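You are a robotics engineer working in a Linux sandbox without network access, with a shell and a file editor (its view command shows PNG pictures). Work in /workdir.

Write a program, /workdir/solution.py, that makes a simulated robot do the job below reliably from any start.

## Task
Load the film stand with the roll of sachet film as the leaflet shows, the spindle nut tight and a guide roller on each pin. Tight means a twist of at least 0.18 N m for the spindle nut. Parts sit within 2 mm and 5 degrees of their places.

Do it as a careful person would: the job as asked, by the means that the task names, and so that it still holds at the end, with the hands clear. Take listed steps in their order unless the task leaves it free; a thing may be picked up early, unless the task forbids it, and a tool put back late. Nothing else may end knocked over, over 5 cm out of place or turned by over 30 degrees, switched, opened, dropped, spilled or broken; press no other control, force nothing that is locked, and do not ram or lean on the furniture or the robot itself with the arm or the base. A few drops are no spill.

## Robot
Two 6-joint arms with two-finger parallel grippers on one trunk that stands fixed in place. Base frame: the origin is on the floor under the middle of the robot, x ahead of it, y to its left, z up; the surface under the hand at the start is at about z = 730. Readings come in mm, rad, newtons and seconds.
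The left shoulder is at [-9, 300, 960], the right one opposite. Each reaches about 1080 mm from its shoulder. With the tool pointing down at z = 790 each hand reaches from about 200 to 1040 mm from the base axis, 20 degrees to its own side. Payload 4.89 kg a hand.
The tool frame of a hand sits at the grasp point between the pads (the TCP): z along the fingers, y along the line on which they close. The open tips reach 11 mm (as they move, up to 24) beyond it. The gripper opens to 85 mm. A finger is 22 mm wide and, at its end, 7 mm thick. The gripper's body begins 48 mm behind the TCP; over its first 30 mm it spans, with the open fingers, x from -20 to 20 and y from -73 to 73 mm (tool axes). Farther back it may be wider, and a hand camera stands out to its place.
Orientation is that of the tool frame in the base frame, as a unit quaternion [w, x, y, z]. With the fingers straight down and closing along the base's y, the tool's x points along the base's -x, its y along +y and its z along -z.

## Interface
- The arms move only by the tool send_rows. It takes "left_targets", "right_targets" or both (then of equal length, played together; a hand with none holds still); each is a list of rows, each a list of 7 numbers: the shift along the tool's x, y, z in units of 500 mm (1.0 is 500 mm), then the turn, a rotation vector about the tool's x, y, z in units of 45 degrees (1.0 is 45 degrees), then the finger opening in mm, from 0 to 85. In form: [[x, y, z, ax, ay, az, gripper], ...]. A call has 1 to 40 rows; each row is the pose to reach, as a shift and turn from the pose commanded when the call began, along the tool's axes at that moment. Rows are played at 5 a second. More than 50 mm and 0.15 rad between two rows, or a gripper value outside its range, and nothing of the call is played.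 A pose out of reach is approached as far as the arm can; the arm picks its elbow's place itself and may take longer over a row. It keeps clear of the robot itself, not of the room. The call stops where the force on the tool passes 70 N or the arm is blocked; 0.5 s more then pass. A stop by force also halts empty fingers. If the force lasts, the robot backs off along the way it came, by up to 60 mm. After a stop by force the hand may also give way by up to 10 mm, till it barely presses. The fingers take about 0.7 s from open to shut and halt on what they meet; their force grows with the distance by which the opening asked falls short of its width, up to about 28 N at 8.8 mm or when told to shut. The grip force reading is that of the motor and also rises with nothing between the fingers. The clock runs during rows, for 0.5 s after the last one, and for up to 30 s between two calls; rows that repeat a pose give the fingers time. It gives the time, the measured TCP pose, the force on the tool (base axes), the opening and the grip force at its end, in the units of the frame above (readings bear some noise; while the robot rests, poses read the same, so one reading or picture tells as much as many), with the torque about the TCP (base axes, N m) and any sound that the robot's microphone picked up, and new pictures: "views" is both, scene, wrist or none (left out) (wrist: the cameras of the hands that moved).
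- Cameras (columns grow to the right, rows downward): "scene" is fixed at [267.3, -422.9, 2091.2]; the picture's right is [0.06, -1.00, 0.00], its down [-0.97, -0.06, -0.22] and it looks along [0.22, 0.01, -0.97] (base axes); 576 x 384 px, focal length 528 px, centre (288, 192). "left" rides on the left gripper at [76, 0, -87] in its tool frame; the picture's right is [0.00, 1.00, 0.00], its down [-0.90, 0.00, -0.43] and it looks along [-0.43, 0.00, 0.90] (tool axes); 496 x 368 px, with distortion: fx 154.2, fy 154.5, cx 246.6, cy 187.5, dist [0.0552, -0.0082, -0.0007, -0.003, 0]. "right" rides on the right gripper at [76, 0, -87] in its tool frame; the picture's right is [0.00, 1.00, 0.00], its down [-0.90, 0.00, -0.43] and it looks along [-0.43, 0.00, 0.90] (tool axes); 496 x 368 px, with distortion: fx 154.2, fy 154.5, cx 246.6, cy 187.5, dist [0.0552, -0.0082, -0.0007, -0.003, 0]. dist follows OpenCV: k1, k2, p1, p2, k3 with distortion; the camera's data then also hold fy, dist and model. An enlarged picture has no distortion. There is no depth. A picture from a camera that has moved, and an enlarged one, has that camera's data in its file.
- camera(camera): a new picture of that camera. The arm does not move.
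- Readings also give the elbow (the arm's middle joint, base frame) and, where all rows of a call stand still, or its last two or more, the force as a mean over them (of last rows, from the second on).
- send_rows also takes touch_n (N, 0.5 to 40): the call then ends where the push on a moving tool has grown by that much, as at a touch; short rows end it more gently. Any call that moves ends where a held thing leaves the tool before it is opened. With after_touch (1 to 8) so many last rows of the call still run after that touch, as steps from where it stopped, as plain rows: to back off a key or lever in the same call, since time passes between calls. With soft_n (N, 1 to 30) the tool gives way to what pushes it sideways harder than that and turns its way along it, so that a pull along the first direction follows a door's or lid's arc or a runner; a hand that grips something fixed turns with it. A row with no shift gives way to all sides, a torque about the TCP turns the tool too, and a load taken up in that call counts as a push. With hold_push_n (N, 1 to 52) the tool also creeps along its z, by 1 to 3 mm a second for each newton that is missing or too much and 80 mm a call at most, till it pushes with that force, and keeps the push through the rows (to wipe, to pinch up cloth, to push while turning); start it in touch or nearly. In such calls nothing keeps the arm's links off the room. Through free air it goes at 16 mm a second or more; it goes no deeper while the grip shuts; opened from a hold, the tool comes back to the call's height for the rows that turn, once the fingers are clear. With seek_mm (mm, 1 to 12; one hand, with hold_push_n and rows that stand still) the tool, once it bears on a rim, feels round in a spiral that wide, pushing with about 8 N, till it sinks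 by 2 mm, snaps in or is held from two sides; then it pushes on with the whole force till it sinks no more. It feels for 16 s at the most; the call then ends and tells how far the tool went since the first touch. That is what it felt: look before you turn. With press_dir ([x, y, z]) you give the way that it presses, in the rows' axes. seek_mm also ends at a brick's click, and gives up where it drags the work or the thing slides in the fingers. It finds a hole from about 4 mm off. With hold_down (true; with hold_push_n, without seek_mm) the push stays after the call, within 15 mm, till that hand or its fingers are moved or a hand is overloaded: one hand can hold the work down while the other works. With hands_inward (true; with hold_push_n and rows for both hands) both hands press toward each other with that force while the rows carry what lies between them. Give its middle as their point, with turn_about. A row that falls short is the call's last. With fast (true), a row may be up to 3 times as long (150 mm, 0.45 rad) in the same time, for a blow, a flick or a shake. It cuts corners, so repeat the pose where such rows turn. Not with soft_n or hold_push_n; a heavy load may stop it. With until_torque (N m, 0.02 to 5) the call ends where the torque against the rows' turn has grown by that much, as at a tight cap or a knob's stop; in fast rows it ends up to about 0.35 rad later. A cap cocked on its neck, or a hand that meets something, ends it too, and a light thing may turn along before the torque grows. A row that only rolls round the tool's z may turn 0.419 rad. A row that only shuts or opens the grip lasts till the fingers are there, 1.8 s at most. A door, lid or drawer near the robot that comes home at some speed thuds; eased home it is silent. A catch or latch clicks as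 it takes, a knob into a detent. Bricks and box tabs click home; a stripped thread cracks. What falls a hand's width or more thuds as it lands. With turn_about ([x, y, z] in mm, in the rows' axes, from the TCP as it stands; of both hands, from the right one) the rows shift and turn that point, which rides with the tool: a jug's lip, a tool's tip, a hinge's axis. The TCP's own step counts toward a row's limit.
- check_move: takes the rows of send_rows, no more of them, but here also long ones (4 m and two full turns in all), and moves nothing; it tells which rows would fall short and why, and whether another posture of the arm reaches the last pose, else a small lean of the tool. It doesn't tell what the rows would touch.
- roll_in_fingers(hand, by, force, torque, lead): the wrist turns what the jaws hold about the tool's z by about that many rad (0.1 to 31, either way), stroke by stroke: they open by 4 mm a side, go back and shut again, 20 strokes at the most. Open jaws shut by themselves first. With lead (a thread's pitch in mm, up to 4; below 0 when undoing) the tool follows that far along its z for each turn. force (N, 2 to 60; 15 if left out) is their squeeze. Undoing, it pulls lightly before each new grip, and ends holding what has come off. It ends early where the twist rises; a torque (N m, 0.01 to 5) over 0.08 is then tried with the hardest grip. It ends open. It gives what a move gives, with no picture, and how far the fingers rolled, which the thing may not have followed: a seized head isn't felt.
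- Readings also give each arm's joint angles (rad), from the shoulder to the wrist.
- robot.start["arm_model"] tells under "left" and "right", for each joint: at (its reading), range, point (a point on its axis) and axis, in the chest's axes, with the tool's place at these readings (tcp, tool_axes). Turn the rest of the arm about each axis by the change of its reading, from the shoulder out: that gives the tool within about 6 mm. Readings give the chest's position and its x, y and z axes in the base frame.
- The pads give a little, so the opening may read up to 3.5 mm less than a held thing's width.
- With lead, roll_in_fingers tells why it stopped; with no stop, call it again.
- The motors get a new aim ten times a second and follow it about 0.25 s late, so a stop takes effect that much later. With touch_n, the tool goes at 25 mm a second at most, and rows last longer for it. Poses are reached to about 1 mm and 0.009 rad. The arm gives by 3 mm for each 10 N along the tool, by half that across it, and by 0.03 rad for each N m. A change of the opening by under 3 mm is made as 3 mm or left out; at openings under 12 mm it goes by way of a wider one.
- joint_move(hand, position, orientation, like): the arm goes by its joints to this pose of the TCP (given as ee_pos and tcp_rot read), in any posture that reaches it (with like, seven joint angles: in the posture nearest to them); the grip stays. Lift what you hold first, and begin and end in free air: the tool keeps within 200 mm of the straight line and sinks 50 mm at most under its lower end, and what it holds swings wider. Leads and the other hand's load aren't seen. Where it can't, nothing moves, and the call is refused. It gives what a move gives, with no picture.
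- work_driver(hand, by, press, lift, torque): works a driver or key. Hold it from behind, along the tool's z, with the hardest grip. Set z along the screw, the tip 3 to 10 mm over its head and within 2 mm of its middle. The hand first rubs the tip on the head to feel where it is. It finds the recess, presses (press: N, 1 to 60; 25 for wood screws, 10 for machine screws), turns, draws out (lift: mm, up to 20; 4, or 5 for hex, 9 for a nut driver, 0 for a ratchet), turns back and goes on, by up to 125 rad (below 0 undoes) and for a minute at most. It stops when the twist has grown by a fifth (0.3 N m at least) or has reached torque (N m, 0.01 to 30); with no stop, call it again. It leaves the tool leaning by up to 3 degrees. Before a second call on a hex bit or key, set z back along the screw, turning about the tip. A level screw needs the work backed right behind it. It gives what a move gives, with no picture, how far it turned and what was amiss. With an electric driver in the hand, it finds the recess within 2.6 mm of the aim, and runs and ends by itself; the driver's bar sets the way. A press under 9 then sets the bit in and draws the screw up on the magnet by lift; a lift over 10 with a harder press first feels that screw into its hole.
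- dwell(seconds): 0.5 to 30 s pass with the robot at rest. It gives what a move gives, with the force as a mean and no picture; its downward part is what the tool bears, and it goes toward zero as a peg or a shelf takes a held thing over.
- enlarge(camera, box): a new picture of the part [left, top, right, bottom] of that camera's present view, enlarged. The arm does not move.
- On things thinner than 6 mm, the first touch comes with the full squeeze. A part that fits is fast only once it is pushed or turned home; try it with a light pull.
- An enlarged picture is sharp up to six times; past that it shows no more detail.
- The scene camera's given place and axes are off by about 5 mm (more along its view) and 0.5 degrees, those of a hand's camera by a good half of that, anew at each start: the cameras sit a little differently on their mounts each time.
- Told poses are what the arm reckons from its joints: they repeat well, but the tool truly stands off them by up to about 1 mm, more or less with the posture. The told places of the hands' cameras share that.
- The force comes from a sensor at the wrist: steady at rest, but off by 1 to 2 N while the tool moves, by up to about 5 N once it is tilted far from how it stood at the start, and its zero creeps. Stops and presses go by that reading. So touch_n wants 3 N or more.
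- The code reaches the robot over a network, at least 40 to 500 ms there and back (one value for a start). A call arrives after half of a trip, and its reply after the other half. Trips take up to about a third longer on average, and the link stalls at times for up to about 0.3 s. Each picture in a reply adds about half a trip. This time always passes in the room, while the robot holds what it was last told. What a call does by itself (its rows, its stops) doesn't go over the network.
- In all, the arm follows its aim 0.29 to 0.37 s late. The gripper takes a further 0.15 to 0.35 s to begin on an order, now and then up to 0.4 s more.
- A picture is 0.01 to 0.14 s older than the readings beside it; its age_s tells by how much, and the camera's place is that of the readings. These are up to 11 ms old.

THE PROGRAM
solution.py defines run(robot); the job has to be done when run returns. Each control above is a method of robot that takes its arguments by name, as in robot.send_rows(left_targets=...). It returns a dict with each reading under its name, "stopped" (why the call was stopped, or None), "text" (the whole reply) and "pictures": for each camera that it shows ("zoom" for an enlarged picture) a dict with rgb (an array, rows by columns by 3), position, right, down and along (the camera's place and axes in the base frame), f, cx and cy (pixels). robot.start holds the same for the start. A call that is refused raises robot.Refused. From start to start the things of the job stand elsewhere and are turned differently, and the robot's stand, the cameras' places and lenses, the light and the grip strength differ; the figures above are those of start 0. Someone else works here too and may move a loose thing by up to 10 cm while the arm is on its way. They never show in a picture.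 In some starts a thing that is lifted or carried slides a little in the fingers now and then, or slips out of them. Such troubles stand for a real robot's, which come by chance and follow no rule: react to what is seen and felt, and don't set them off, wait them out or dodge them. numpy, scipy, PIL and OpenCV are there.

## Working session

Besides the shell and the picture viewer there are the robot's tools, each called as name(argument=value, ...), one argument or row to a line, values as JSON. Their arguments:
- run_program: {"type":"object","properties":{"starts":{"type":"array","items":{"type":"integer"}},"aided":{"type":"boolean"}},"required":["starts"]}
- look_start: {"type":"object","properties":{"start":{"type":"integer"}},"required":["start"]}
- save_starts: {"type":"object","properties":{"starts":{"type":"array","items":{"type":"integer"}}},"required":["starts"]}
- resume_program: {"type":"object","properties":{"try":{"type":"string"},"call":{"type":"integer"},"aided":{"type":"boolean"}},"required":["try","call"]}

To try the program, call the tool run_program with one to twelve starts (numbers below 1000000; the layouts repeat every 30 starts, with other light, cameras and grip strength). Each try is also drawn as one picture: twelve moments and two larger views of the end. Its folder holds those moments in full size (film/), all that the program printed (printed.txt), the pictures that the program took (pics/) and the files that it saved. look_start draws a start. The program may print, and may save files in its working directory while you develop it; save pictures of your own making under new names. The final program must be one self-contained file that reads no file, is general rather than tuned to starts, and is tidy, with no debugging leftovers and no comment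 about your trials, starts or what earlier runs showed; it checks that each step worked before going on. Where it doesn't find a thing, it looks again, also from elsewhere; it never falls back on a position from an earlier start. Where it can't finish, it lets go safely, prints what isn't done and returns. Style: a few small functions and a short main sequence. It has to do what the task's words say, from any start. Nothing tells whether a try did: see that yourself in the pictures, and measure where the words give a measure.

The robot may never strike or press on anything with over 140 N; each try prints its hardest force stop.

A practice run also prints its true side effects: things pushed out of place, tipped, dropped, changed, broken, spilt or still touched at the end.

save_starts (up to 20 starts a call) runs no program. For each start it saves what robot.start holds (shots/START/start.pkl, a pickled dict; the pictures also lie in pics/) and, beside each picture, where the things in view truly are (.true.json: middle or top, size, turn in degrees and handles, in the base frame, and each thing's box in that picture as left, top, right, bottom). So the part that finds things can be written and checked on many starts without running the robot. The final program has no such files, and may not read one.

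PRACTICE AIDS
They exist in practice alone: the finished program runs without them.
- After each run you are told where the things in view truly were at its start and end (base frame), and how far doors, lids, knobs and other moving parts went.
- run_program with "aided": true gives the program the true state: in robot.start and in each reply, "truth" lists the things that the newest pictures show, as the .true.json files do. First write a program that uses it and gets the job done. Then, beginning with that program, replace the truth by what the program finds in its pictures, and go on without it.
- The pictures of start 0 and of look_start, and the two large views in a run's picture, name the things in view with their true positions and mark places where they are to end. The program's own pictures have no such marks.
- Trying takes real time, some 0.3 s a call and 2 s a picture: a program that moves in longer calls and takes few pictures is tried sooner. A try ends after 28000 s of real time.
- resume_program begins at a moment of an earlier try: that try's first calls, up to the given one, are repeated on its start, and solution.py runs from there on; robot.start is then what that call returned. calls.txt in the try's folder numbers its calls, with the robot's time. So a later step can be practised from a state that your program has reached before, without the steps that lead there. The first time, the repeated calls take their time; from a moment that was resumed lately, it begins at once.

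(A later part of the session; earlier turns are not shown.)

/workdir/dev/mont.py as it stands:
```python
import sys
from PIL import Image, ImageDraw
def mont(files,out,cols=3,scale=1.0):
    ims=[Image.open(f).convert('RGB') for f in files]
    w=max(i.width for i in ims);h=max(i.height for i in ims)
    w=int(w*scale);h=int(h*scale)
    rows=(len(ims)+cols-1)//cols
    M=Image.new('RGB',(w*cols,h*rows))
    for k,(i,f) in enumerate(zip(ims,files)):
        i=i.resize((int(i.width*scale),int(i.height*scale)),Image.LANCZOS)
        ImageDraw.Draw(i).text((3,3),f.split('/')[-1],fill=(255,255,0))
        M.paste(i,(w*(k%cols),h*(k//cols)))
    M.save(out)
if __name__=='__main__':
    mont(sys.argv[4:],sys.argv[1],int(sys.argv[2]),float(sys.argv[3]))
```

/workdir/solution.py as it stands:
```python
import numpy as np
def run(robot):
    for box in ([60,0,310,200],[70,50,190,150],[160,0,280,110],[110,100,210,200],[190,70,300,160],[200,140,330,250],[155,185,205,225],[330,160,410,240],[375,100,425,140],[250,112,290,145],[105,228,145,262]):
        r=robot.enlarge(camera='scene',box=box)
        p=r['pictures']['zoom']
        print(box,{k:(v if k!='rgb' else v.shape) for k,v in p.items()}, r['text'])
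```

View /workdir/dev/m.png

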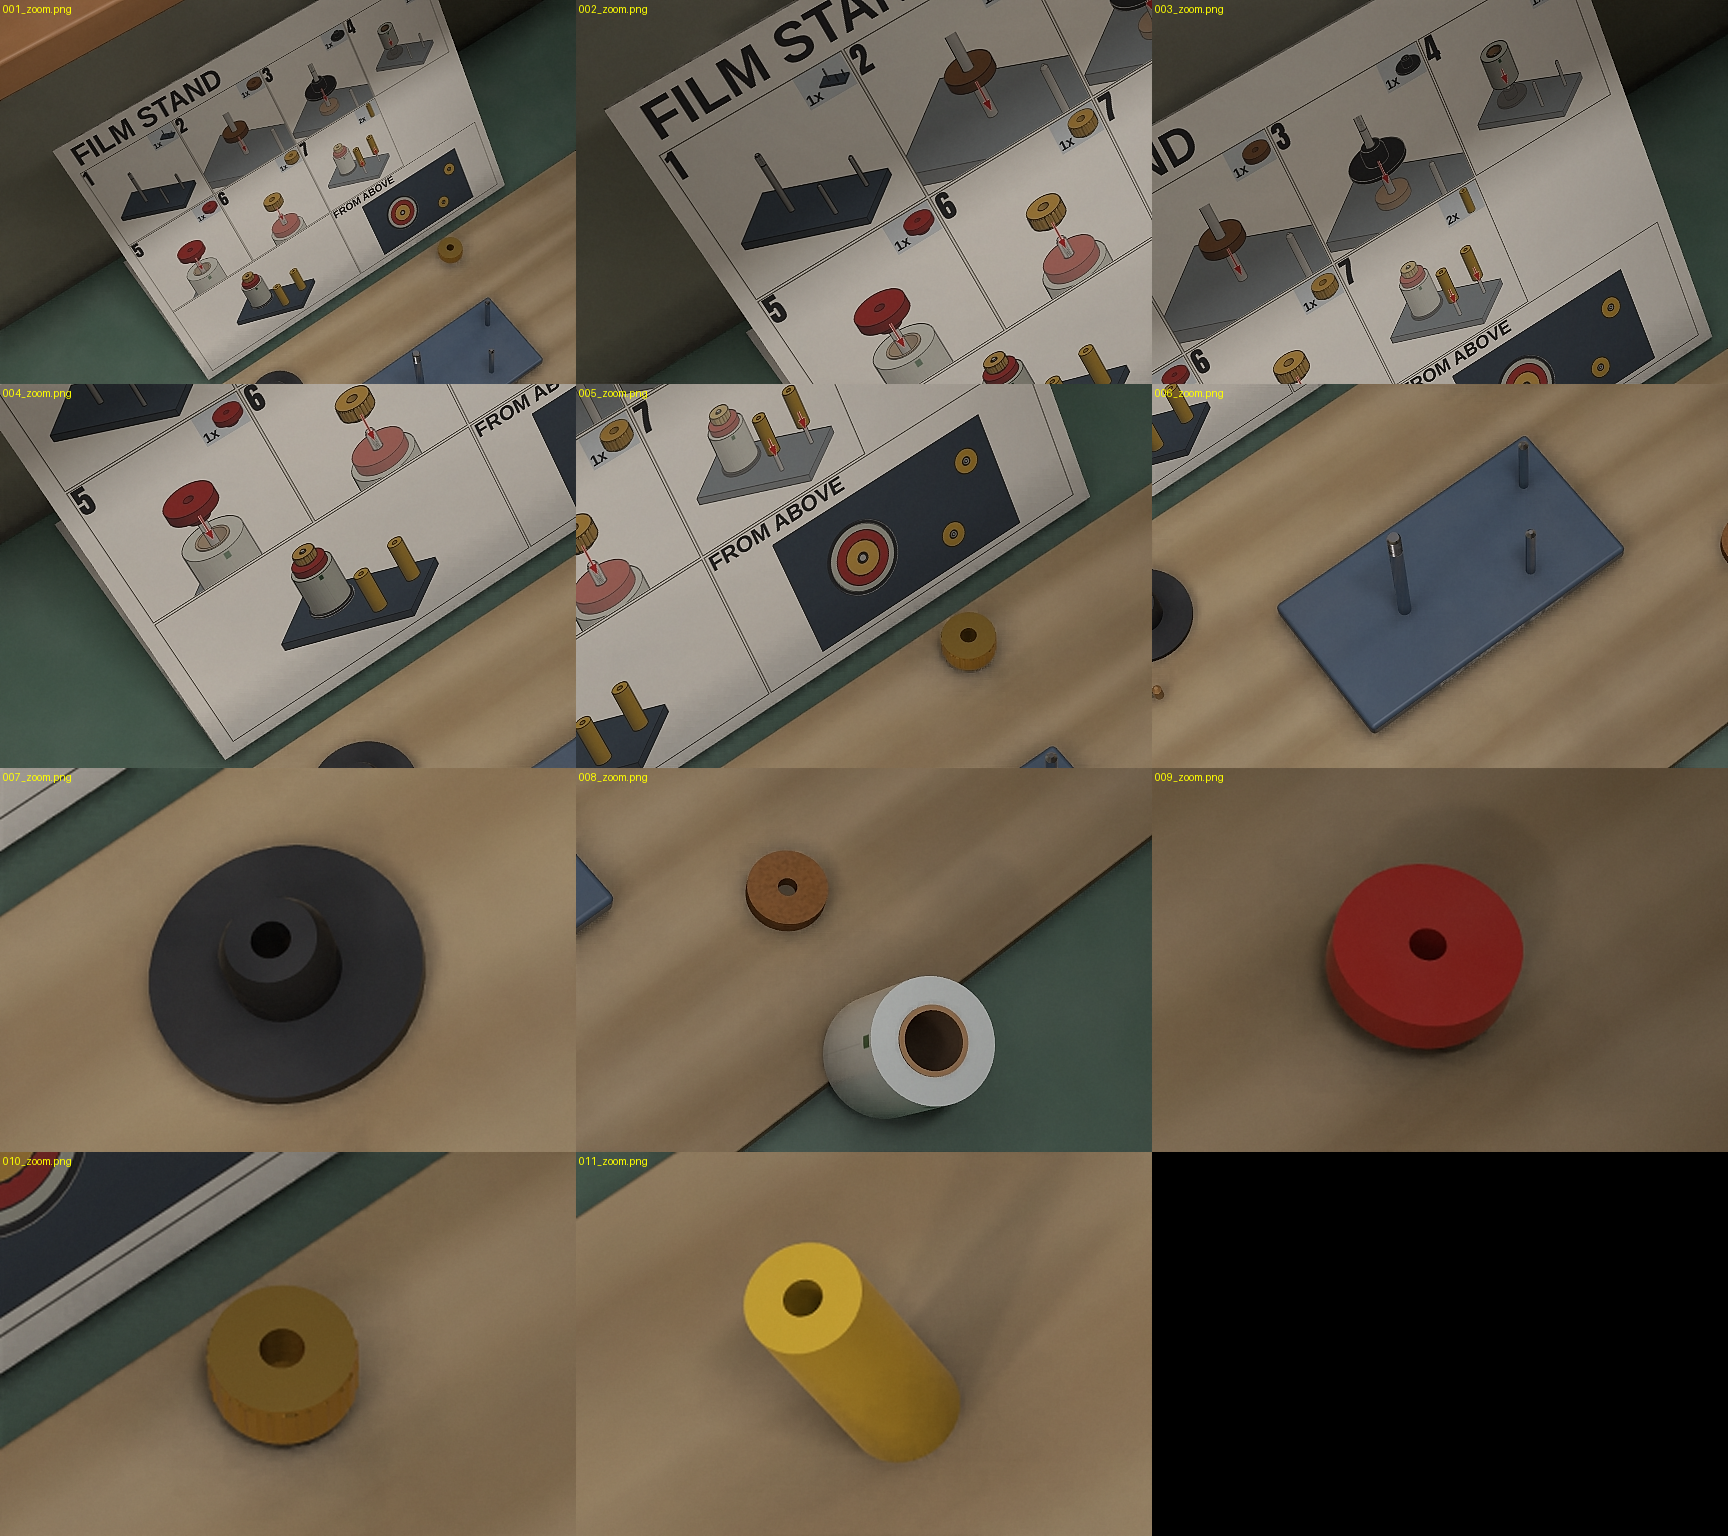

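```bash
cd /workdir; cat > dev/base.py <<'E'
import numpy as np, pickle, cv2
from scipy.spatial.transform import Rotation as Rot
np.set_printoptions(precision=2,suppress=True,linewidth=200)
DOWN=np.diag([-1.,1,-1])
def ori(yaw=0,lean=0):
    return Rot.from_euler('z',yaw,degrees=True).as_matrix()@Rot.from_euler('y',-lean,degrees=True).as_matrix()@DOWN
class Arm:
    def __init__(s,robot,side):
        s.robot=robot;s.side=side;s.r=robot.start;s.gap=85
    @property
    def p(s): return np.array(s.r[s.side+'_ee_pos'],float)
    @property
    def R(s):
        w,x,y,z=s.r[s.side+'_tcp_rot'];return Rot.from_quat([x,y,z,w]).as_matrix()
    @property
    def F(s): return np.array(s.r[s.side+'_wrist_force'])
    def move(s,p=None,R=None,gap=None,step=45,hold=0,**kw):
        p=s.p if p is None else np.array(p,float); R=s.R if R is None else R
        if gap is not None: s.gap=gap
        d=s.R.T@(p-s.p); w=Rot.from_matrix(s.R.T@R).as_rotvec()
        n=int(max(1,np.ceil(np.linalg.norm(d)/step),np.ceil(np.linalg.norm(w)/0.14)))
        rows=[[*(d*k/n/500),*(w*k/n/(np.pi/4)),s.gap] for k in range(1,n+1)]
        rows+=[rows[-1]]*hold
        s.r=s.robot.send_rows(**{s.side+'_targets':[[float(v) for v in r] for r in rows]},**kw)
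        return s.r
    def log(s,tag=''):
        r=s.r
        print(tag,'t',r['t'],'p',s.p,'rv',np.degrees(Rot.from_matrix(s.R@DOWN.T).as_rotvec()),'F',s.F,'M',r[s.side+'_moment'],'gap',r[s.side+'_finger_gap'],r[s.side+'_grip_force'],'stop',r['stopped'])
        ex=[l for l in r['text'].split('\n') if not l.startswith(('t:','left_','right_','chest'))]
        if ex: print('    ',ex)
    def cam(s):
        return s.robot.camera(camera=s.side)['pictures'][s.side]
    def zoom(s,P,rad,c=None):
        c=c or s.cam()
        v=np.array([c['right'],c['down'],c['along']])@(np.array(P,float)-c['position'])
        x,y=v[0]/v[2],v[1]/v[2]; r2=x*x+y*y; k=1+c['dist'][0]*r2+c['dist'][1]*r2*r2
        u=c['cx']+c['f']*x*k; w=c['cy']+c['fy']*y*k
        h=max(c['f']*rad/v[2],368/12); 
        box=[u-h*496/368,w-h,u+h*496/368,w+h]
        box=[int(round(b)) for b in box]
        box=[max(box[0],0),max(box[1],0),min(box[2],496),min(box[3],368)]
        r=s.robot.enlarge(camera=s.side,box=box)
        return r['pictures']['zoom']
def truth(r,name):
    t=r['truth']
    t=t['things'] if isinstance(t,dict) else t
    return [x for x in t if name in x['name']]
E
cat > dev/e1.py <<'E'
def run(robot):
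    print(robot.start['truth'])
    L=Arm(robot,'left');A=Arm(robot,'right')
    L.move([400,350,1100]);L.log('left')
    S=np.array([635,-365,800.])
    data=[]
    for yaw,off in [(0,(-40,0,910)),(60,(-20,-40,910)),(-60,(-20,40,910)),(0,(-40,-90,880))]:
        A.move([S[0]+off[0],S[1]+off[1],off[2]],ori(yaw));A.log()
        c=A.cam()
        data.append((A.p,A.R,c,A.zoom([635,-410,760],110,c),A.zoom([635,-365,850],10,c),A.zoom([635,-470,790],50,c)))
    for name in ['ring','hub','film roll','cone','nut','roller']:
        P=np.array(truth(robot.start,name)[0]['centre'])
        A.move([A.p[0],A.p[1],920],ori(0))
        A.move([P[0],P[1],920],ori(0))
        A.move([P[0]-20,P[1],P[2]*2-740+40],ori(0));A.log(name)
        c=A.cam()
        data.append((A.p,A.R,c,A.zoom(P,40,c)))
    pickle.dump(data,open('e1.pkl','wb'))
E
cat dev/base.py dev/e1.py > solution.py
```

```text
(no output)
```

run_program(
  starts=[0],
  aided=true,
)

```text
start 0: the program ran to its end; ended at 53 s after 51 calls; force stops 0; side effects: none; picture: runs/005_start0/film.png
truly, at the start (base frame, mm): cork brake ring middle [495.0, -167.0, 744.0], turned 96.0 degrees; flanged hub middle [688.0, -134.0, 750.0], turned -106.0 degrees; film roll middle [566.0, -657.0, 771.0], turned 176.0 degrees; clamping cone middle [662.0, -699.0, 750.0], turned 70.0 degrees; guide roller middle [743.0, -278.0, 771.0], turned 5.0 degrees; guide roller middle [558.0, -225.0, 771.0], turned -74.0 degrees; spindle nut middle [732.0, -504.0, 748.0], turned -53.0 degrees; film stand base middle [635.0, -410.0, 798.0], turned -90.0 degrees; film stand work board middle [625.0, -410.0, 741.0], turned -90.0 degrees
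truly, at the end (base frame, mm): cork brake ring middle [495.0, -167.0, 744.0], turned 96.0 degrees; flanged hub middle [688.0, -134.0, 750.0], turned -106.0 degrees; film roll middle [566.0, -657.0, 771.0], turned 176.0 degrees; clamping cone middle [662.0, -699.0, 750.0], turned 70.0 degrees; guide roller middle [743.0, -278.0, 771.0], turned 5.0 degrees; guide roller middle [558.0, -225.0, 771.0], turned -74.0 degrees; spindle nut middle [732.0, -504.0, 748.0], turned -53.0 degrees; film stand base middle [635.0, -410.0, 798.0], turned -90.0 degrees; film stand work board middle [625.0, -410.0, 741.0], turned -90.0 degrees; film stand leaflet middle [907.0, -398.0, 863.0], turned -90.0 degrees; kitchen scale tare button middle [564.0, 395.0, 779.0], slid to -0.0 (shut 0.0, open 2.0); kitchen scale middle [650.0, 450.0, 769.0], turned -90.0 degrees
truly, parts that move: kitchen scale tare button slides from 0 (shut) to 2 (open) mm: -0 at the start, -0 to -0 on the way, -0 at the end
.0, 'tilt': 0, 'foot_top_z': [740.0, 756.0]}, {'name': 'film stand base', 'centre': [635.0, -410.0, 798.0], 'size': [190.0, 100.0, 116.0], 'yaw': -90.0, 'tilt': 0, 'foot_top_z': [740.0, 856.0]}, {'name': 'film stand work board', 'centre': [625.0, -410.0, 741.0], 'size': [900.0, 320.0, 22.0], 'yaw': -90.0, 'tilt': 0, 'foot_top_z': [730.0, 752.0]}]
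left t 2.8 p [ 399.6  349.7 1099.8] rv [-0.34 -0.11 -0.11] F [ 0.3  0.4 -0.1] M [-0.03, 0.05, 0.01] gap 85.3 0.0 stop None
     ["left joints allow a turn about the tool's z of: [2.793, -3.142]"]
 t 4.8 p [ 594.5 -364.7  909.9] rv [-0.11  0.23 -0.23] F [-0.1  0.5  0.3] M [-0.06, -0.02, 0.01] gap 85.3 0.0 stop None
     ["right joints allow a turn about the tool's z of: [3.142, -2.793]"]
 t 8.2 p [ 615.9 -405.2  910.3] rv [ 0.24 -0.36 60.26] F [-0.7  0.   0.3] M [0.01, -0.08, 0.02] gap 85.3 0.2 stop None
     ["right joints allow a turn about the tool's z of: [4.189, -1.745]"]
 t 13.0 p [ 615.  -324.4  909.9] rv [ -0.36   0.   -60.1 ] F [-0.2 -0.5  0.2] M [0.08, -0.03, 0.01] gap 85.3 0.0 stop None
     ["right joints allow a turn about the tool's z of: [2.094, -4.014]"]
 t 16.4 p [ 594.7 -455.4  880.1] rv [ 0.11 -0.34  0.11] F [0.  0.2 0.5] M [-0.02, 0.01, 0.01] gap 85.3 0.1 stop None
     ["right joints allow a turn about the tool's z of: [3.316, -2.618]"]
ring t 22.2 p [ 475.9 -167.5  788.8] rv [-0.11 -0.34  0.  ] F [-0.1 -0.4  0.5] M [0.06, 0.01, 0.03] gap 85.3 0.0 stop None
     ["right joints allow a turn about the tool's z of: [2.793, -3.316]"]
hub t 27.3 p [ 668.1 -133.8  799.7] rv [-0.23 -0.11  0.46] F [ 0.  -0.5  0.6] M [0.09, 0.0, 0.01] gap 85.3 0.1 stop None
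     ["right joints allow a turn about the tool's z of: [2.793, -3.142]"]
film roll t 35.6 p [ 545.6 -657.2  842. ] rv [0.11 0.23 0.  ] F [ 0.4 -0.1  0.5] M [0.02, 0.06, 0.02] gap 85.3 0.2 stop None
     ["right joints allow a turn about the tool's z of: [3.665, -2.269]"]
cone t 40.5 p [ 642.1 -698.2  799.9] rv [ 0.   -0.23  0.  ] F [-0.1 -0.2  0.3] M [0.02, 0.01, 0.01] gap 85.3 0.0 stop None
     ["right joints allow a turn about the tool's z of: [3.665, -2.269]"]
nut t 47.4 p [ 711.7 -503.3  796. ] rv [-0.11  0.   -0.11] F [-0.4 -0.1  0.3] M [0.0, -0.04, 0.01] gap 85.3 0.1 stop None
     ["right joints allow a turn about the tool's z of: [3.316, -2.618]"]
roller t 52.6 p [ 723.2 -277.8  841.9] rv [0.46 0.11 0.34] F [ 0.  -0.2  0.6] M [0.02, 0.01, 0.01] gap 85.3 0.1 stop None
     ["right joints allow a turn about the tool's z of: [2.967, -2.967]"]
```

```bash
cd /workdir; ls runs/005_start0; head -1 runs/005_start0/printed.txt | cut -c1-300; Z=(runs/005_start0/pics/*zoom.png); python3 dev/mont.py dev/m.png 3 1 ${Z[@]:0:6} ${Z[@]:12:6}
```

```text
calls.txt
e1.pkl
film
film.png
pics
printed.txt
solution.py
[{'name': 'cork brake ring', 'centre': [495.0, -167.0, 744.0], 'size': [36.0, 36.0, 8.0], 'yaw': 96.0, 'tilt': 0, 'foot_top_z': [740.0, 748.0]}, {'name': 'flanged hub', 'centre': [688.0, -134.0, 750.0], 'size': [60.0, 60.0, 21.0], 'yaw': -106.0, 'tilt': 0, 'foot_top_z': [740.0, 761.0]}, {'name': 'fi
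```

View /workdir/dev/m.png

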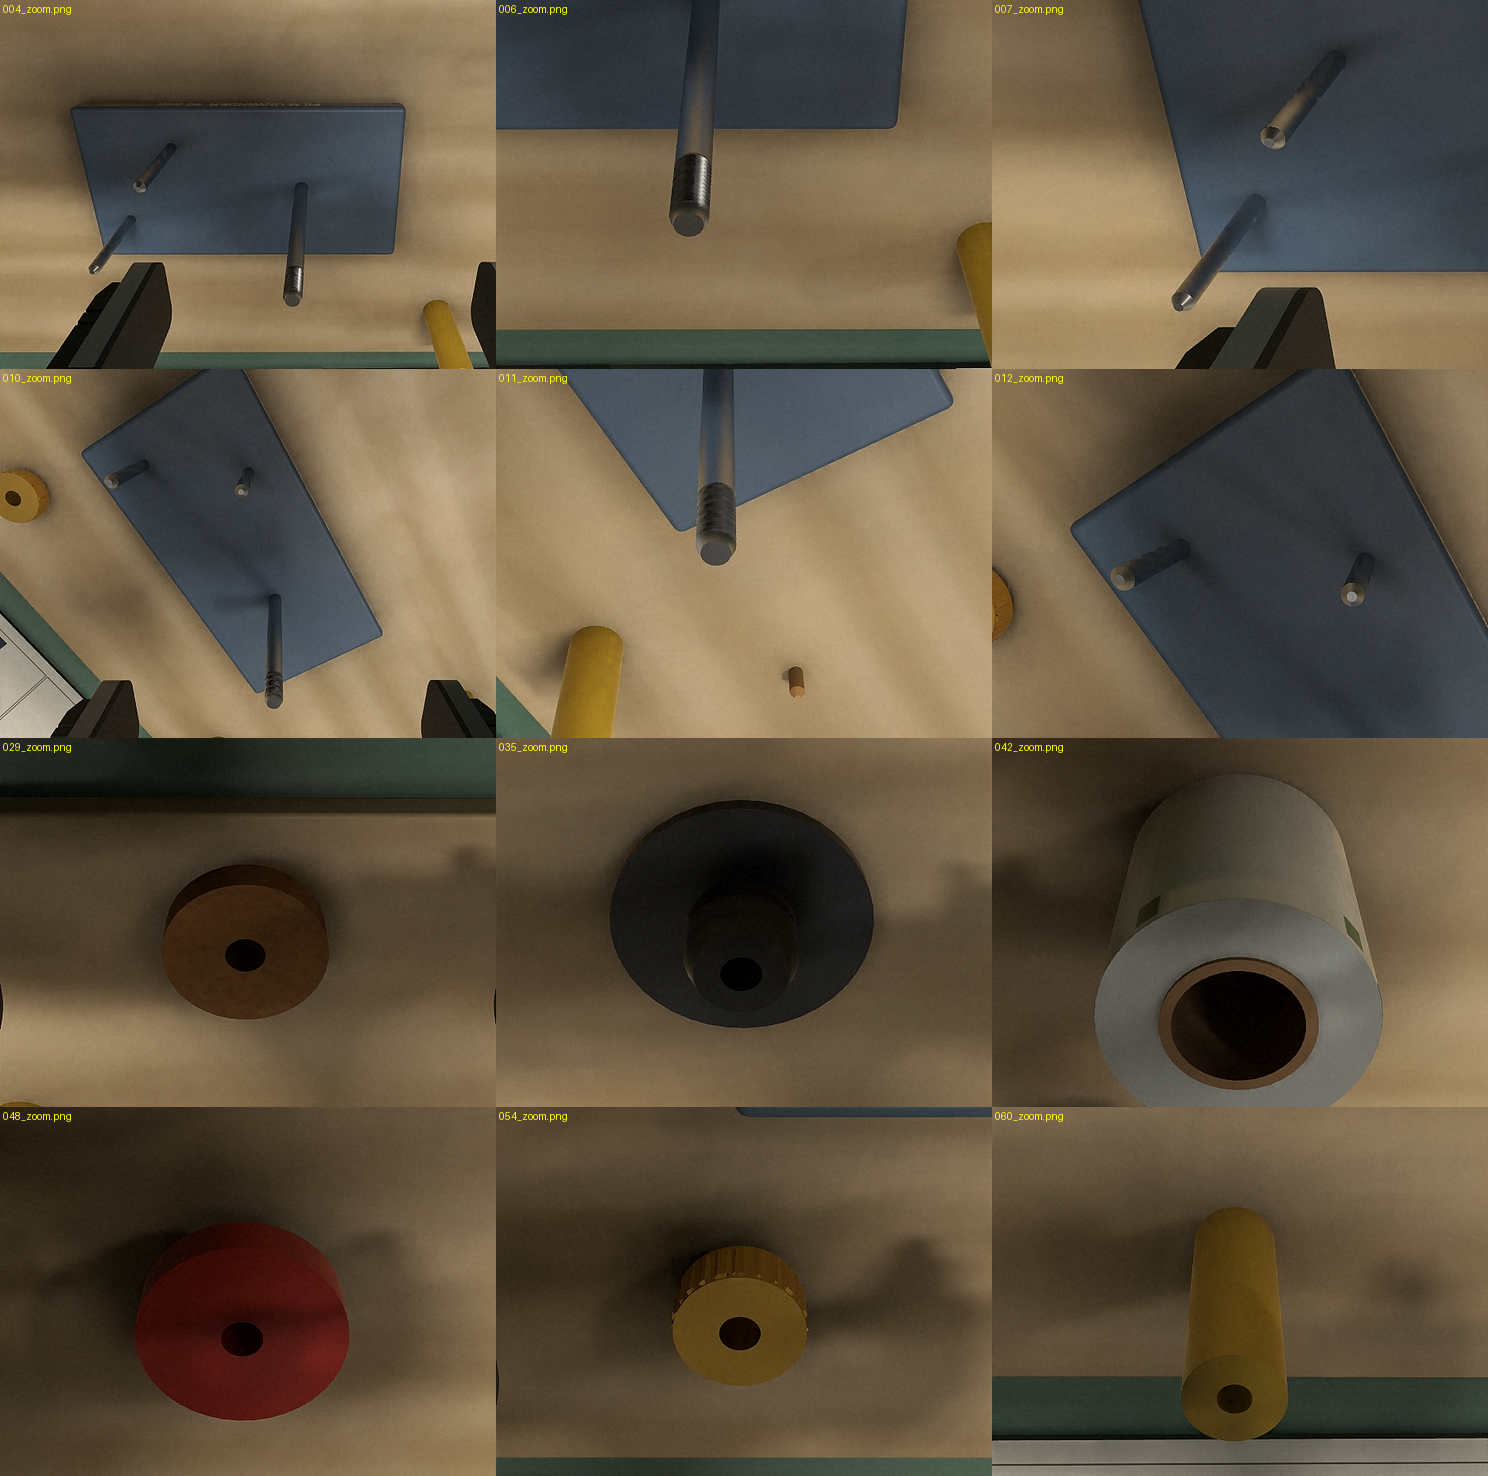

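```bash
cd /workdir; cat > dev/t1.py <<'E'
import pickle,numpy as np
from scipy.spatial.transform import Rotation as Rot
np.set_printoptions(precision=3,suppress=True,linewidth=200)
D=pickle.load(open('runs/005_start0/e1.pkl','rb'))
for d in D:
    p,R,c=d[:3]
    M=np.array([c['right'],c['down'],c['along']])
    print(R.T@(c['position']-p),(M@R).round(4).ravel(),[ (z['position']-c['position']).round(1).tolist() for z in d[3:]],[z['f'] for z in d[3:]], d[3].get('fy'))
def ray(z,u,v):
    d=z['right']*(u-z['cx'])/z['f']+z['down']*(v-z['cy'])/z['f']+z['along'];return z['position'],d/np.linalg.norm(d)
def tri(*a):
    A=np.zeros((3,3));b=np.zeros(3)
    for o,d in a:
        P=np.eye(3)-np.outer(d,d);A+=P;b+=P@o
    return np.linalg.solve(A,b)
print('spindle',tri(ray(D[0][4],192,224),ray(D[1][4],219,185)))
print('pinA',tri(ray(D[0][5],279,141),ray(D[1][5],359,228)))
print('pinB',tri(ray(D[0][5],187,304),ray(D[1][5],127,210)))
print('corner',tri(ray(D[0][5],210,271),ray(D[1][5],77,160)))
print('corner',tri(ray(D[0][4],401,128),ray(D[1][4],184,163)))
print('foot',tri(ray(D[0][3],302,186),ray(D[1][3],275,229)))
E
python3 dev/t1.py; python3 - <<'E'
import pickle,numpy as np
from scipy.spatial.transform import Rotation as Rot
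np.set_printoptions(precision=4,suppress=True,linewidth=200)
for s in range(0,30,3):
    d=pickle.load(open(f'/workdir/shots/{s}/start.pkl','rb'));c=d['pictures']['right']
    w,x,y,z=d['right_tcp_rot'];R=Rot.from_quat([x,y,z,w]).as_matrix()
    M=np.array([c['right'],c['down'],c['along']])
    print(s,R.T@(c['position']-np.array(d['right_ee_pos'])),(M@R)[2],(M@R)[0],c['f'],c['fy'],c['cx'],c['cy'],c['dist'],c['model'],c['rgb'].shape)
E
```

```text
[ 76.05   -0.479 -87.696] [ 0.001  1.    -0.003 -0.901 -0.001 -0.433 -0.433  0.003  0.901] [[-0.1, -0.1, 0.0], [-0.1, -0.1, 0.0], [-0.2, -0.1, 0.0]] [450.3, 925.2, 895.2] None
[ 76.083  -0.144 -88.15 ] [ 0.     1.    -0.    -0.902  0.    -0.431 -0.431  0.     0.902] [[-0.1, 0.0, -0.1], [-0.2, 0.1, -0.1], [-0.2, 0.1, 0.0]] [424.6, 924.4, 749.6] None
[ 76.265   0.062 -87.731] [ 0.     1.    -0.001 -0.903  0.    -0.43  -0.43   0.001  0.903] [[-0.1, -0.1, 0.0], [-0.1, -0.1, 0.0], [-0.1, -0.2, 0.1]] [480.2, 925.2, 946.3] None
[ 75.875  -0.072 -87.857] [-0.002  1.     0.    -0.904 -0.001 -0.428 -0.428 -0.001  0.904] [[0.0, 0.0, -0.1], [0.0, 0.1, -0.1], [0.0, 0.2, -0.1]] [403.4, 931.1, 784.6] None
[ 76.375   0.325 -87.761] [-0.001  1.    -0.001 -0.903 -0.001 -0.429 -0.429  0.     0.903] [[0.0, -0.1, -0.5]] [740.2] None
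[ 76.227  -0.141 -87.852] [ 0.     1.    -0.003 -0.903 -0.001 -0.43  -0.43   0.002  0.903] [[0.0, 0.0, 0.2]] [764.4] None
[ 76.252   0.176 -87.896] [ 0.     1.    -0.001 -0.903 -0.001 -0.43  -0.43   0.001  0.903] [[0.0, 0.0, 0.0]] [854.1] None
[ 76.05   -0.1   -87.705] [-0.001  1.    -0.001 -0.903 -0.001 -0.43  -0.43   0.001  0.903] [[0.0, -0.1, 0.1]] [769.3] None
[ 76.001   0.172 -88.101] [-0.     1.    -0.001 -0.903 -0.001 -0.43  -0.43   0.001  0.903] [[0.0, 0.0, 0.0]] [761.6] None
[ 76.379  -0.04  -87.652] [-0.     1.     0.    -0.902 -0.    -0.431 -0.431 -0.     0.902] [[0.0, 0.0, 0.0]] [854.1] None
spindle [ 635.264 -375.602  861.128]
pinA [ 610.315 -447.609  813.862]
pinB [ 656.342 -478.943  813.661]
corner [ 680.815 -499.572  764.157]
corner [ 682.673 -318.37   761.514]
foot [ 635.463 -375.298  760.727]
0 [ 76.301    0.0948 -88.1   ] [-0.4304  0.0009  0.9026] [ 0.0009  1.     -0.0006] 154.2 154.5 246.6 187.5 [ 0.0552 -0.0082 -0.0007 -0.003   0.    ] radial (368, 496, 3)
3 [ 76.4   0.2 -87.9] [-0.4319  0.0001  0.902 ] [-0.0008  1.     -0.0004] 154.2 154.5 246.6 187.5 [ 0.0552 -0.0082 -0.0007 -0.003   0.    ] radial (368, 496, 3)
6 [ 76.5006   0.247  -87.9   ] [-0.4295  0.001   0.903 ] [ 0.0004  1.     -0.0009] 154.2 154.5 246.6 187.5 [ 0.0552 -0.0082 -0.0007 -0.003   0.    ] radial (368, 496, 3)
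9 [ 76.2474   0.1    -88.3057] [-0.4283 -0.0007  0.9036] [0.0006 1.     0.001 ] 154.2 154.5 246.6 187.5 [ 0.0552 -0.0082 -0.0007 -0.003   0.    ] radial (368, 496, 3)
12 [ 76.8765  -0.1536 -88.2464] [-0.4308  0.0007  0.9024] [ 0.0015  1.     -0.0001] 154.2 154.5 246.6 187.5 [ 0.0552 -0.0082 -0.0007 -0.003   0.    ] radial (368, 496, 3)
15 [ 76.4248   0.2    -87.653 ] [-0.4293 -0.0014  0.9032] [0.0004 1.     0.0016] 154.2 154.5 246.6 187.5 [ 0.0552 -0.0082 -0.0007 -0.003   0.    ] radial (368, 496, 3)
18 [ 76.3   0.1 -88.5] [-0.4291 -0.0005  0.9033] [-0.0041  1.     -0.0015] 154.2 154.5 246.6 187.5 [ 0.0552 -0.0082 -0.0007 -0.003   0.    ] radial (368, 496, 3)
21 [ 76.5   0.2 -88.1] [-0.4306  0.0009  0.9025] [ 0.0003  1.     -0.001 ] 154.2 154.5 246.6 187.5 [ 0.0552 -0.0082 -0.0007 -0.003   0.    ] radial (368, 496, 3)
24 [ 76.1754  -0.1    -87.6478] [-0.4308  0.0007  0.9024] [-0.0007  1.     -0.001 ] 154.2 154.5 246.6 187.5 [ 0.0552 -0.0082 -0.0007 -0.003   0.    ] radial (368, 496, 3)
27 [ 76.4  -0.2 -88. ] [-0.4302 -0.0007  0.9027] [-0.0004  1.      0.0006] 154.2 154.5 246.6 187.5 [ 0.0552 -0.0082 -0.0007 -0.003   0.    ] radial (368, 496, 3)
```

```bash
cd /workdir; cat > dev/e2.py <<'E'
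def run(robot):
    L=Arm(robot,'left');A=Arm(robot,'right')
    L.move([400,350,1100])
    B=np.array(truth(robot.start,'stand base')[0]['centre'],float)
    S=B+[0,35,58]
    data={'B':B,'stand':[]}
    for yaw,lean,q in [(0,0,(30,0,60)),(0,0,(0,0,35)),(0,0,(30,-70,35)),(70,0,(20,0,50)),(-70,0,(20,0,50)),(0,25,(0,0,60)),(0,-25,(0,0,60))]:
        R=ori(yaw,lean)
        A.move(S-R@q,R,hold=1)
        c=A.cam()
        data['stand'].append([A.zoom(B-[0,0,40],110,c),A.zoom(S-[0,0,10],10,c),A.zoom(B+[0,-55,-10],50,c)])
    for name in ['ring','hub','film roll','cone','nut','roller']:
        t=truth(robot.start,name)[0]
        P=np.array(t['centre'],float);top=np.array([P[0],P[1],t['foot_top_z'][1]])
        A.move([A.p[0],A.p[1],920],ori(0))
        A.move([P[0],P[1],920],ori(0))
        data[name]=[P]
        for yaw,lean,q in [(0,-20,(10,0,60)),(50,0,(10,0,60)),(-50,0,(10,0,60)),(0,25,(-20,0,70))]:
            R=ori(yaw,lean)
            A.move(top-R@q,R,hold=1)
            data[name].append(A.zoom(P,42))
    pickle.dump(data,open('e2.pkl','wb'))
E
cat dev/base.py dev/e2.py > solution.py
```

```text
(no output)
```

run_program(
  starts=[0,2],
  aided=true,
)

```text
start 0: the program ran to its end; ended at 125 s after 120 calls; force stops 0; side effects: none; picture: runs/006_start0/film.png
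truly, at the start (base frame, mm): cork brake ring middle [495.0, -167.0, 744.0], turned 96.0 degrees; flanged hub middle [688.0, -134.0, 750.0], turned -106.0 degrees; film roll middle [566.0, -657.0, 771.0], turned 176.0 degrees; clamping cone middle [662.0, -699.0, 750.0], turned 70.0 degrees; guide roller middle [743.0, -278.0, 771.0], turned 5.0 degrees; guide roller middle [558.0, -225.0, 771.0], turned -74.0 degrees; spindle nut middle [732.0, -504.0, 748.0], turned -53.0 degrees; film stand base middle [635.0, -410.0, 798.0], turned -90.0 degrees; film stand work board middle [625.0, -410.0, 741.0], turned -90.0 degrees
truly, at the end (base frame, mm): cork brake ring middle [495.0, -167.0, 744.0], turned 96.0 degrees; flanged hub middle [688.0, -134.0, 750.0], turned -106.0 degrees; film roll middle [566.0, -657.0, 771.0], turned 176.0 degrees; clamping cone middle [662.0, -699.0, 750.0], turned 70.0 degrees; guide roller middle [743.0, -278.0, 771.0], turned 5.0 degrees; guide roller middle [558.0, -225.0, 771.0], turned -74.0 degrees; spindle nut middle [732.0, -504.0, 748.0], turned -53.0 degrees; film stand base middle [635.0, -410.0, 798.0], turned -90.0 degrees; film stand work board middle [625.0, -410.0, 741.0], turned -90.0 degrees; film stand leaflet middle [907.0, -398.0, 863.0], turned -90.0 degrees; kitchen scale tare button middle [564.0, 395.0, 779.0], slid to -0.0 (shut 0.0, open 2.0); kitchen scale middle [650.0, 450.0, 769.0], turned -90.0 degrees
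truly, parts that move: kitchen scale tare button slides from 0 (shut) to 2 (open) mm: -0 at the start, -0 to -0 on the way, -0 at the end

start 2: the program ran to its end; ended at 114 s after 120 calls; force stops 0; side effects: none; picture: runs/006_start2/film.png
truly, at the start (base frame, mm): cork brake ring middle [536.0, -36.0, 744.0], turned -136.0 degrees; flanged hub middle [660.0, -198.0, 750.0], turned -135.0 degrees; film roll middle [522.0, -438.0, 771.0], turned 14.0 degrees; clamping cone middle [737.0, -511.0, 750.0], turned 169.0 degrees; guide roller middle [639.0, -128.0, 771.0], turned -138.0 degrees; guide roller middle [502.0, -148.0, 771.0], turned -104.0 degrees; spindle nut middle [544.0, -372.0, 748.0], turned -15.0 degrees; film stand base middle [635.0, -460.0, 798.0], turned -90.0 degrees; film stand work board middle [625.0, -460.0, 741.0], turned -90.0 degrees
truly, at the end (base frame, mm): cork brake ring middle [536.0, -36.0, 744.0], turned -136.0 degrees; flanged hub middle [660.0, -198.0, 750.0], turned -135.0 degrees; film roll middle [507.0, -496.0, 771.0], turned 13.0 degrees; clamping cone middle [737.0, -511.0, 750.0], turned 169.0 degrees; guide roller middle [639.0, -128.0, 771.0], turned -138.0 degrees; guide roller middle [502.0, -148.0, 771.0], turned -104.0 degrees; spindle nut middle [544.0, -372.0, 748.0], turned -15.0 degrees; film stand base middle [635.0, -460.0, 798.0], turned -90.0 degrees; film stand work board middle [625.0, -460.0, 741.0], turned -90.0 degrees; kitchen scale tare button middle [564.0, 345.0, 779.0], slid to -0.0 (shut 0.0, open 2.0); kitchen scale middle [650.0, 400.0, 769.0], turned -90.0 degrees
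truly, parts that move: kitchen scale tare button slides from 0 (shut) to 2 (open) mm: -0 at the start, -0 to -0 on the way, -0 at the end
```

```bash
cd /workdir; Z=(runs/006_start0/pics/*zoom.png); python3 dev/mont.py dev/m.png 3 1 ${Z[16]} ${Z[17]} ${Z[18]} ${Z[24]} ${Z[25]} ${Z[28]} ${Z[32]} ${Z[36]} ${Z[40]}
```

```text
(no output)
```

View /workdir/dev/m.png

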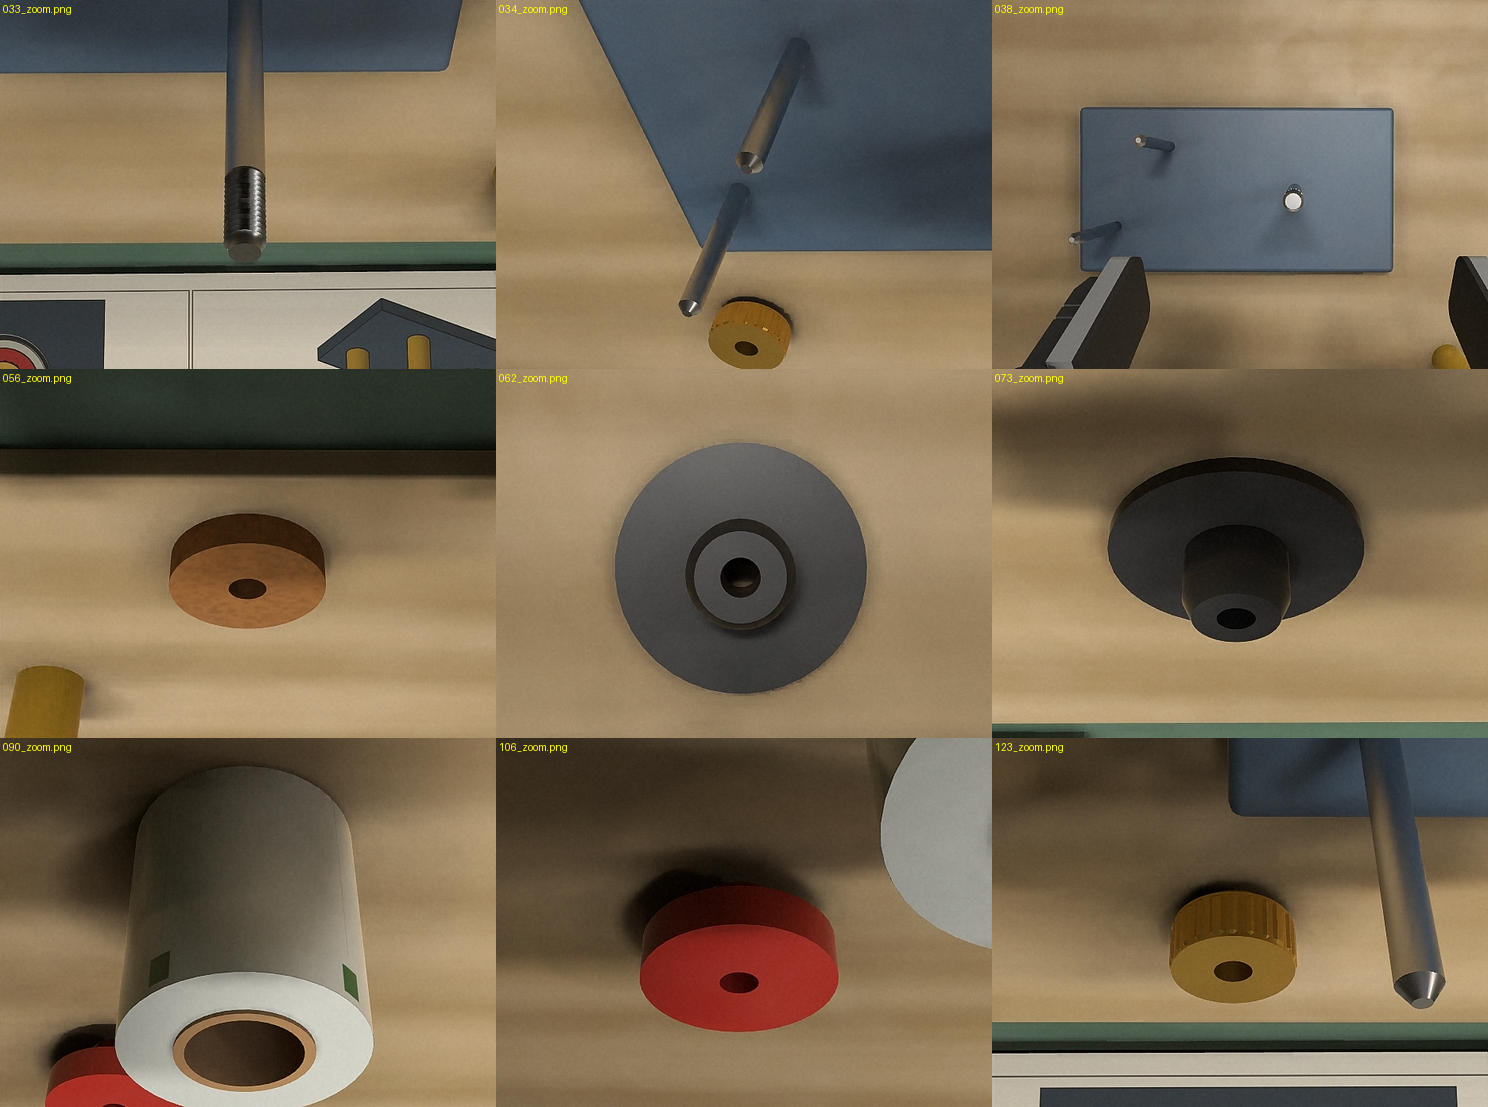

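```bash
cd /workdir; cat > dev/vis.py <<'E'
import numpy as np, cv2, pickle
from scipy.spatial.transform import Rotation as Rot
from scipy.optimize import least_squares
from scipy.ndimage import map_coordinates
np.set_printoptions(precision=2,suppress=True,linewidth=200)
def unit(v): return v/np.linalg.norm(v,axis=-1,keepdims=True)
def turn(w): return Rot.from_rotvec(w).as_matrix()
class View:
    def __init__(s,pic):
        s.C=np.array(pic['position'],float); s.M=Rot.from_matrix([pic['right'],pic['down'],pic['along']]).as_matrix()
        s.f=pic['f']; s.c=np.array([pic['cx'],pic['cy']])-.5; s.rgb=pic['rgb']
        s.img=cv2.GaussianBlur(np.sqrt(pic['rgb'].astype(np.float32)+8),(0,0),.8)
    def pose(s,fix): return s.C+s.M.T@fix[:3], turn(fix[3:])@s.M
    def project(s,P,fix):
        C,M=s.pose(fix); v=(P-C)@M.T
        return v[...,:2]/v[...,2:]*s.f+s.c
    def snap(s,uv,n,reach):
        t=np.arange(-reach-1,reach+1.01,.5)
        tang=n[:,::-1]*[1,-1]
        prof=0
        for k in (-1.5,0,1.5):
            q=(uv[:,None]+k*tang[:,None]+t[None,:,None]*n[:,None]).astype(np.float32)
            prof=prof+cv2.remap(s.img,q[...,0],q[...,1],cv2.INTER_LINEAR,borderMode=cv2.BORDER_REPLICATE)/3
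        g=np.linalg.norm(prof[:,2:]-prof[:,:-2],axis=2); t=t[1:-1]
        i=np.argmax((g*np.exp(-.5*(t/reach)**2))[:,1:-1],axis=1)+1; r=np.arange(len(uv))
        a,b,c=g[r,i-1],g[r,i],g[r,i+1]
        ok=(b>=a)&(b>=c)
        off=t[i]+.25*(a-c)/np.minimum(a-2*b+c,-1e-6)*ok
        return uv+off[:,None]*n, np.clip(b/.5,0,1)**2*ok
def lathe(profile,bore,eye,step=2.0):
    """profile: (r,z) from bottom to top. returns points,tangents,ids"""
    pr=np.array(profile,float); P=[];T=[];I=[]
    rims=list(pr)+([(bore,pr[0,1]),(bore,pr[-1,1])] if bore else [])
    for k,(r,z) in enumerate(rims):
        a=np.linspace(0,2*np.pi,int(np.clip(2*np.pi*r/step,32,72)),endpoint=False)
        c,s=np.cos(a),np.sin(a)
        P.append(np.c_[r*c,r*s,z+0*a]);T.append(np.c_[-s,c,0*a]);I+= [k]*len(a)
    d=np.hypot(*eye[:2]);phi=np.arctan2(eye[1],eye[0])
    for k,((r0,z0),(r1,z1)) in enumerate(zip(pr,pr[1:])):
        if z1>z0:
            q=(r0+(r1-r0)*(eye[2]-z0)/(z1-z0))/d
            if abs(q)<1:
                n=max(2,int((z1-z0)/step));u=(np.arange(n)+.5)/n
                for a in (phi+np.arccos(q),phi-np.arccos(q)):
                    A=np.array([r0*np.cos(a),r0*np.sin(a),z0]);B=np.array([r1*np.cos(a),r1*np.sin(a),z1])
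                    P.append(A+u[:,None]*(B-A));T.append(np.tile(unit(B-A),(n,1)));I+=[100+k]*n
    P=np.vstack(P);T=np.vstack(T);I=np.array(I)
    Q=P[:,None]+np.geomspace(.3,80,24)[None,:,None]*unit(eye-P)[:,None]
    r=np.hypot(Q[...,0],Q[...,1])
    hid=((r<np.interp(Q[...,2],pr[:,1],pr[:,0],left=0,right=0)-.03)&(r>bore+.03)).any(1)
    return P[~hid],T[~hid],I[~hid]
def draw(v,uv,w=None,k=2):
    im=cv2.resize((255*(v.rgb/255.)**.7).astype(np.uint8),None,fx=k,fy=k,interpolation=cv2.INTER_CUBIC)
    for i,p in enumerate(uv):
        cv2.circle(im,tuple(int(x) for x in ((p+.5)*k-.5).round()),1,(0,255,0) if w is None or w[i]>.3 else (255,0,255),-1)
    return im
E
cat > dev/t2.py <<'E'
import sys; sys.path.insert(0,'dev')
from vis import *
from PIL import Image
# free-dimension fit of the stand + mount
for run in ['006_start0','006_start2']:
    D=pickle.load(open(f'runs/{run}/e2.pkl','rb'));B=D['B'];B0=np.array([B[0],B[1],0])
    views=[View(z) for d in D['stand'] for z in d]
    names='sx sy sz sr str stc ax ay az bx by bz pr ptr ptc x0 x1 y0 y1 zp'.split()
    x=np.r_[np.zeros(6),0,35,856,4,3,1.5,-24,-38,809,22,-70,809,3,1.3,2.5,-50,50,-95,95,754]
    def model(x,eye,n=None):
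        g=dict(zip(names,x[6:]));out=[]
        for c,prof in [((g['sx'],g['sy'],g['sz']),[(g['sr'],-90),(g['sr'],-g['stc']),(g['str'],0)]),((g['ax'],g['ay'],g['az']),[(g['pr'],-45),(g['pr'],-g['ptc']),(g['ptr'],0)]),((g['bx'],g['by'],g['bz']),[(g['pr'],-45),(g['pr'],-g['ptc']),(g['ptr'],0)])]:
            c=B0+c;P,T,I=lathe(prof,0,eye-c,3);k=I!=0
            out.append((P[k]+c,T[k],I[k]+1000*len(out)))
        u=np.linspace(.08,.92,20)[:,None]
        cs=B0+np.array([[g['x0'],g['y0'],g['zp']],[g['x1'],g['y0'],g['zp']],[g['x1'],g['y1'],g['zp']],[g['x0'],g['y1'],g['zp']]])
        for k in range(4):
            a,b=cs[k],cs[(k+1)%4];t=unit(b-a);o=np.cross(t,[0,0,1])
            if (eye-a)@o<0:
                n=unit(np.cross(t,eye-a)); n*=np.sign(n@o)
                RB=2.
                out.append((a+u*(b-a)-RB*o-[0,0,RB]+RB*n,np.tile(t,(20,1)),np.full(20,5000+k)))
        return [np.concatenate(a) for a in zip(*out)]
    for it,reach in enumerate([25,20,15,10,8,6,4,3,2,2,2]):
        J=[];r=[];W=[];ims=[];ID=[]
        for vi,v in enumerate(views):
            if it<2 and vi%3: continue
            eye=v.pose(x[:6])[0];P,T,I=model(x,eye)
            uv=v.project(P,x[:6]);n=unit(v.project(P+.01*T,x[:6])-uv)[:,::-1]*[1,-1]
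            ok=(uv>4).all(1)&(uv<[491,363]).all(1)
            q,w=v.snap(uv,n,reach if it>1 else reach*.6);w=w*ok
            j=np.zeros((len(P),len(x)))
            for k in range(len(x)):
                for e in (1e-5,-1e-5):
                    y=x.copy();y[k]+=e;P2=model(y,eye)[0]
                    if len(P2)==len(P): j[:,k]=((v.project(P2,y[:6])-uv)*n).sum(1)/e;break
            J.append(j);r.append(((q-uv)*n).sum(1));W.append(w);ID.append(I)
            if it==10: ims.append(draw(v,uv[ok],w[ok]*(abs(r[-1][ok])<1),1))
        J=np.vstack(J);r=np.concatenate(r);W=np.concatenate(W);ID=np.concatenate(ID)
        pri=np.r_[[1/5.]*3,[100.]*3,np.full(len(x)-6,.3)]
        if it<5: pri[[6+names.index(k) for k in 'sr str stc pr ptr ptc'.split()]]=100
        dx=np.zeros(len(x))
        for _ in range(10):
            w=W/(1+((r-J@dx)/(reach*.3))**2)
            dx=np.linalg.solve(J.T@(J*w[:,None])+np.diag(pri**2),J.T@(w*r))
        x+=dx
    print(run,'fix',x[:3],np.degrees(x[3:6]),{k:round(float(v),2) for k,v in zip(names,x[6:])},'med',np.median(abs(r[W>.5])))
    np.save(f'dev/fix_{run}.npy',x[:6])
    Image.fromarray(np.vstack([np.hstack(ims[i:i+3]) for i in (0,9,15)])).save('dev/m.png')
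E
time python3 dev/t2.py
```

```text
006_start0 fix [-0.76 -3.14 -4.  ] [-0.04 -0.07  0.03] {'sx': 0.39, 'sy': 33.74, 'sz': 857.89, 'sr': 3.98, 'str': 3.01, 'stc': 2.54, 'ax': -25.68, 'ay': -41.11, 'az': 809.94, 'bx': 22.25, 'by': -73.16, 'bz': 809.88, 'pr': 2.97, 'ptr': 1.21, 'ptc': 2.55, 'x0': -49.48, 'x1': 50.16, 'y0': -95.91, 'y1': 93.69, 'zp': 755.44} med 0.22111641615628702
006_start2 fix [ 2.11  3.04 -1.63] [ 0.19  0.1  -0.1 ] {'sx': -0.06, 'sy': 34.94, 'sz': 858.07, 'sr': 3.98, 'str': 3.03, 'stc': 2.39, 'ax': -26.1, 'ay': -40.01, 'az': 810.06, 'bx': 21.92, 'by': -72.07, 'bz': 809.91, 'pr': 2.96, 'ptr': 1.22, 'ptc': 2.57, 'x0': -49.95, 'x1': 49.77, 'y0': -94.91, 'y1': 94.91, 'zp': 755.37} med 0.19543287158013006
real	0m20.258s
user	0m22.099s
sys	0m0.359s
```

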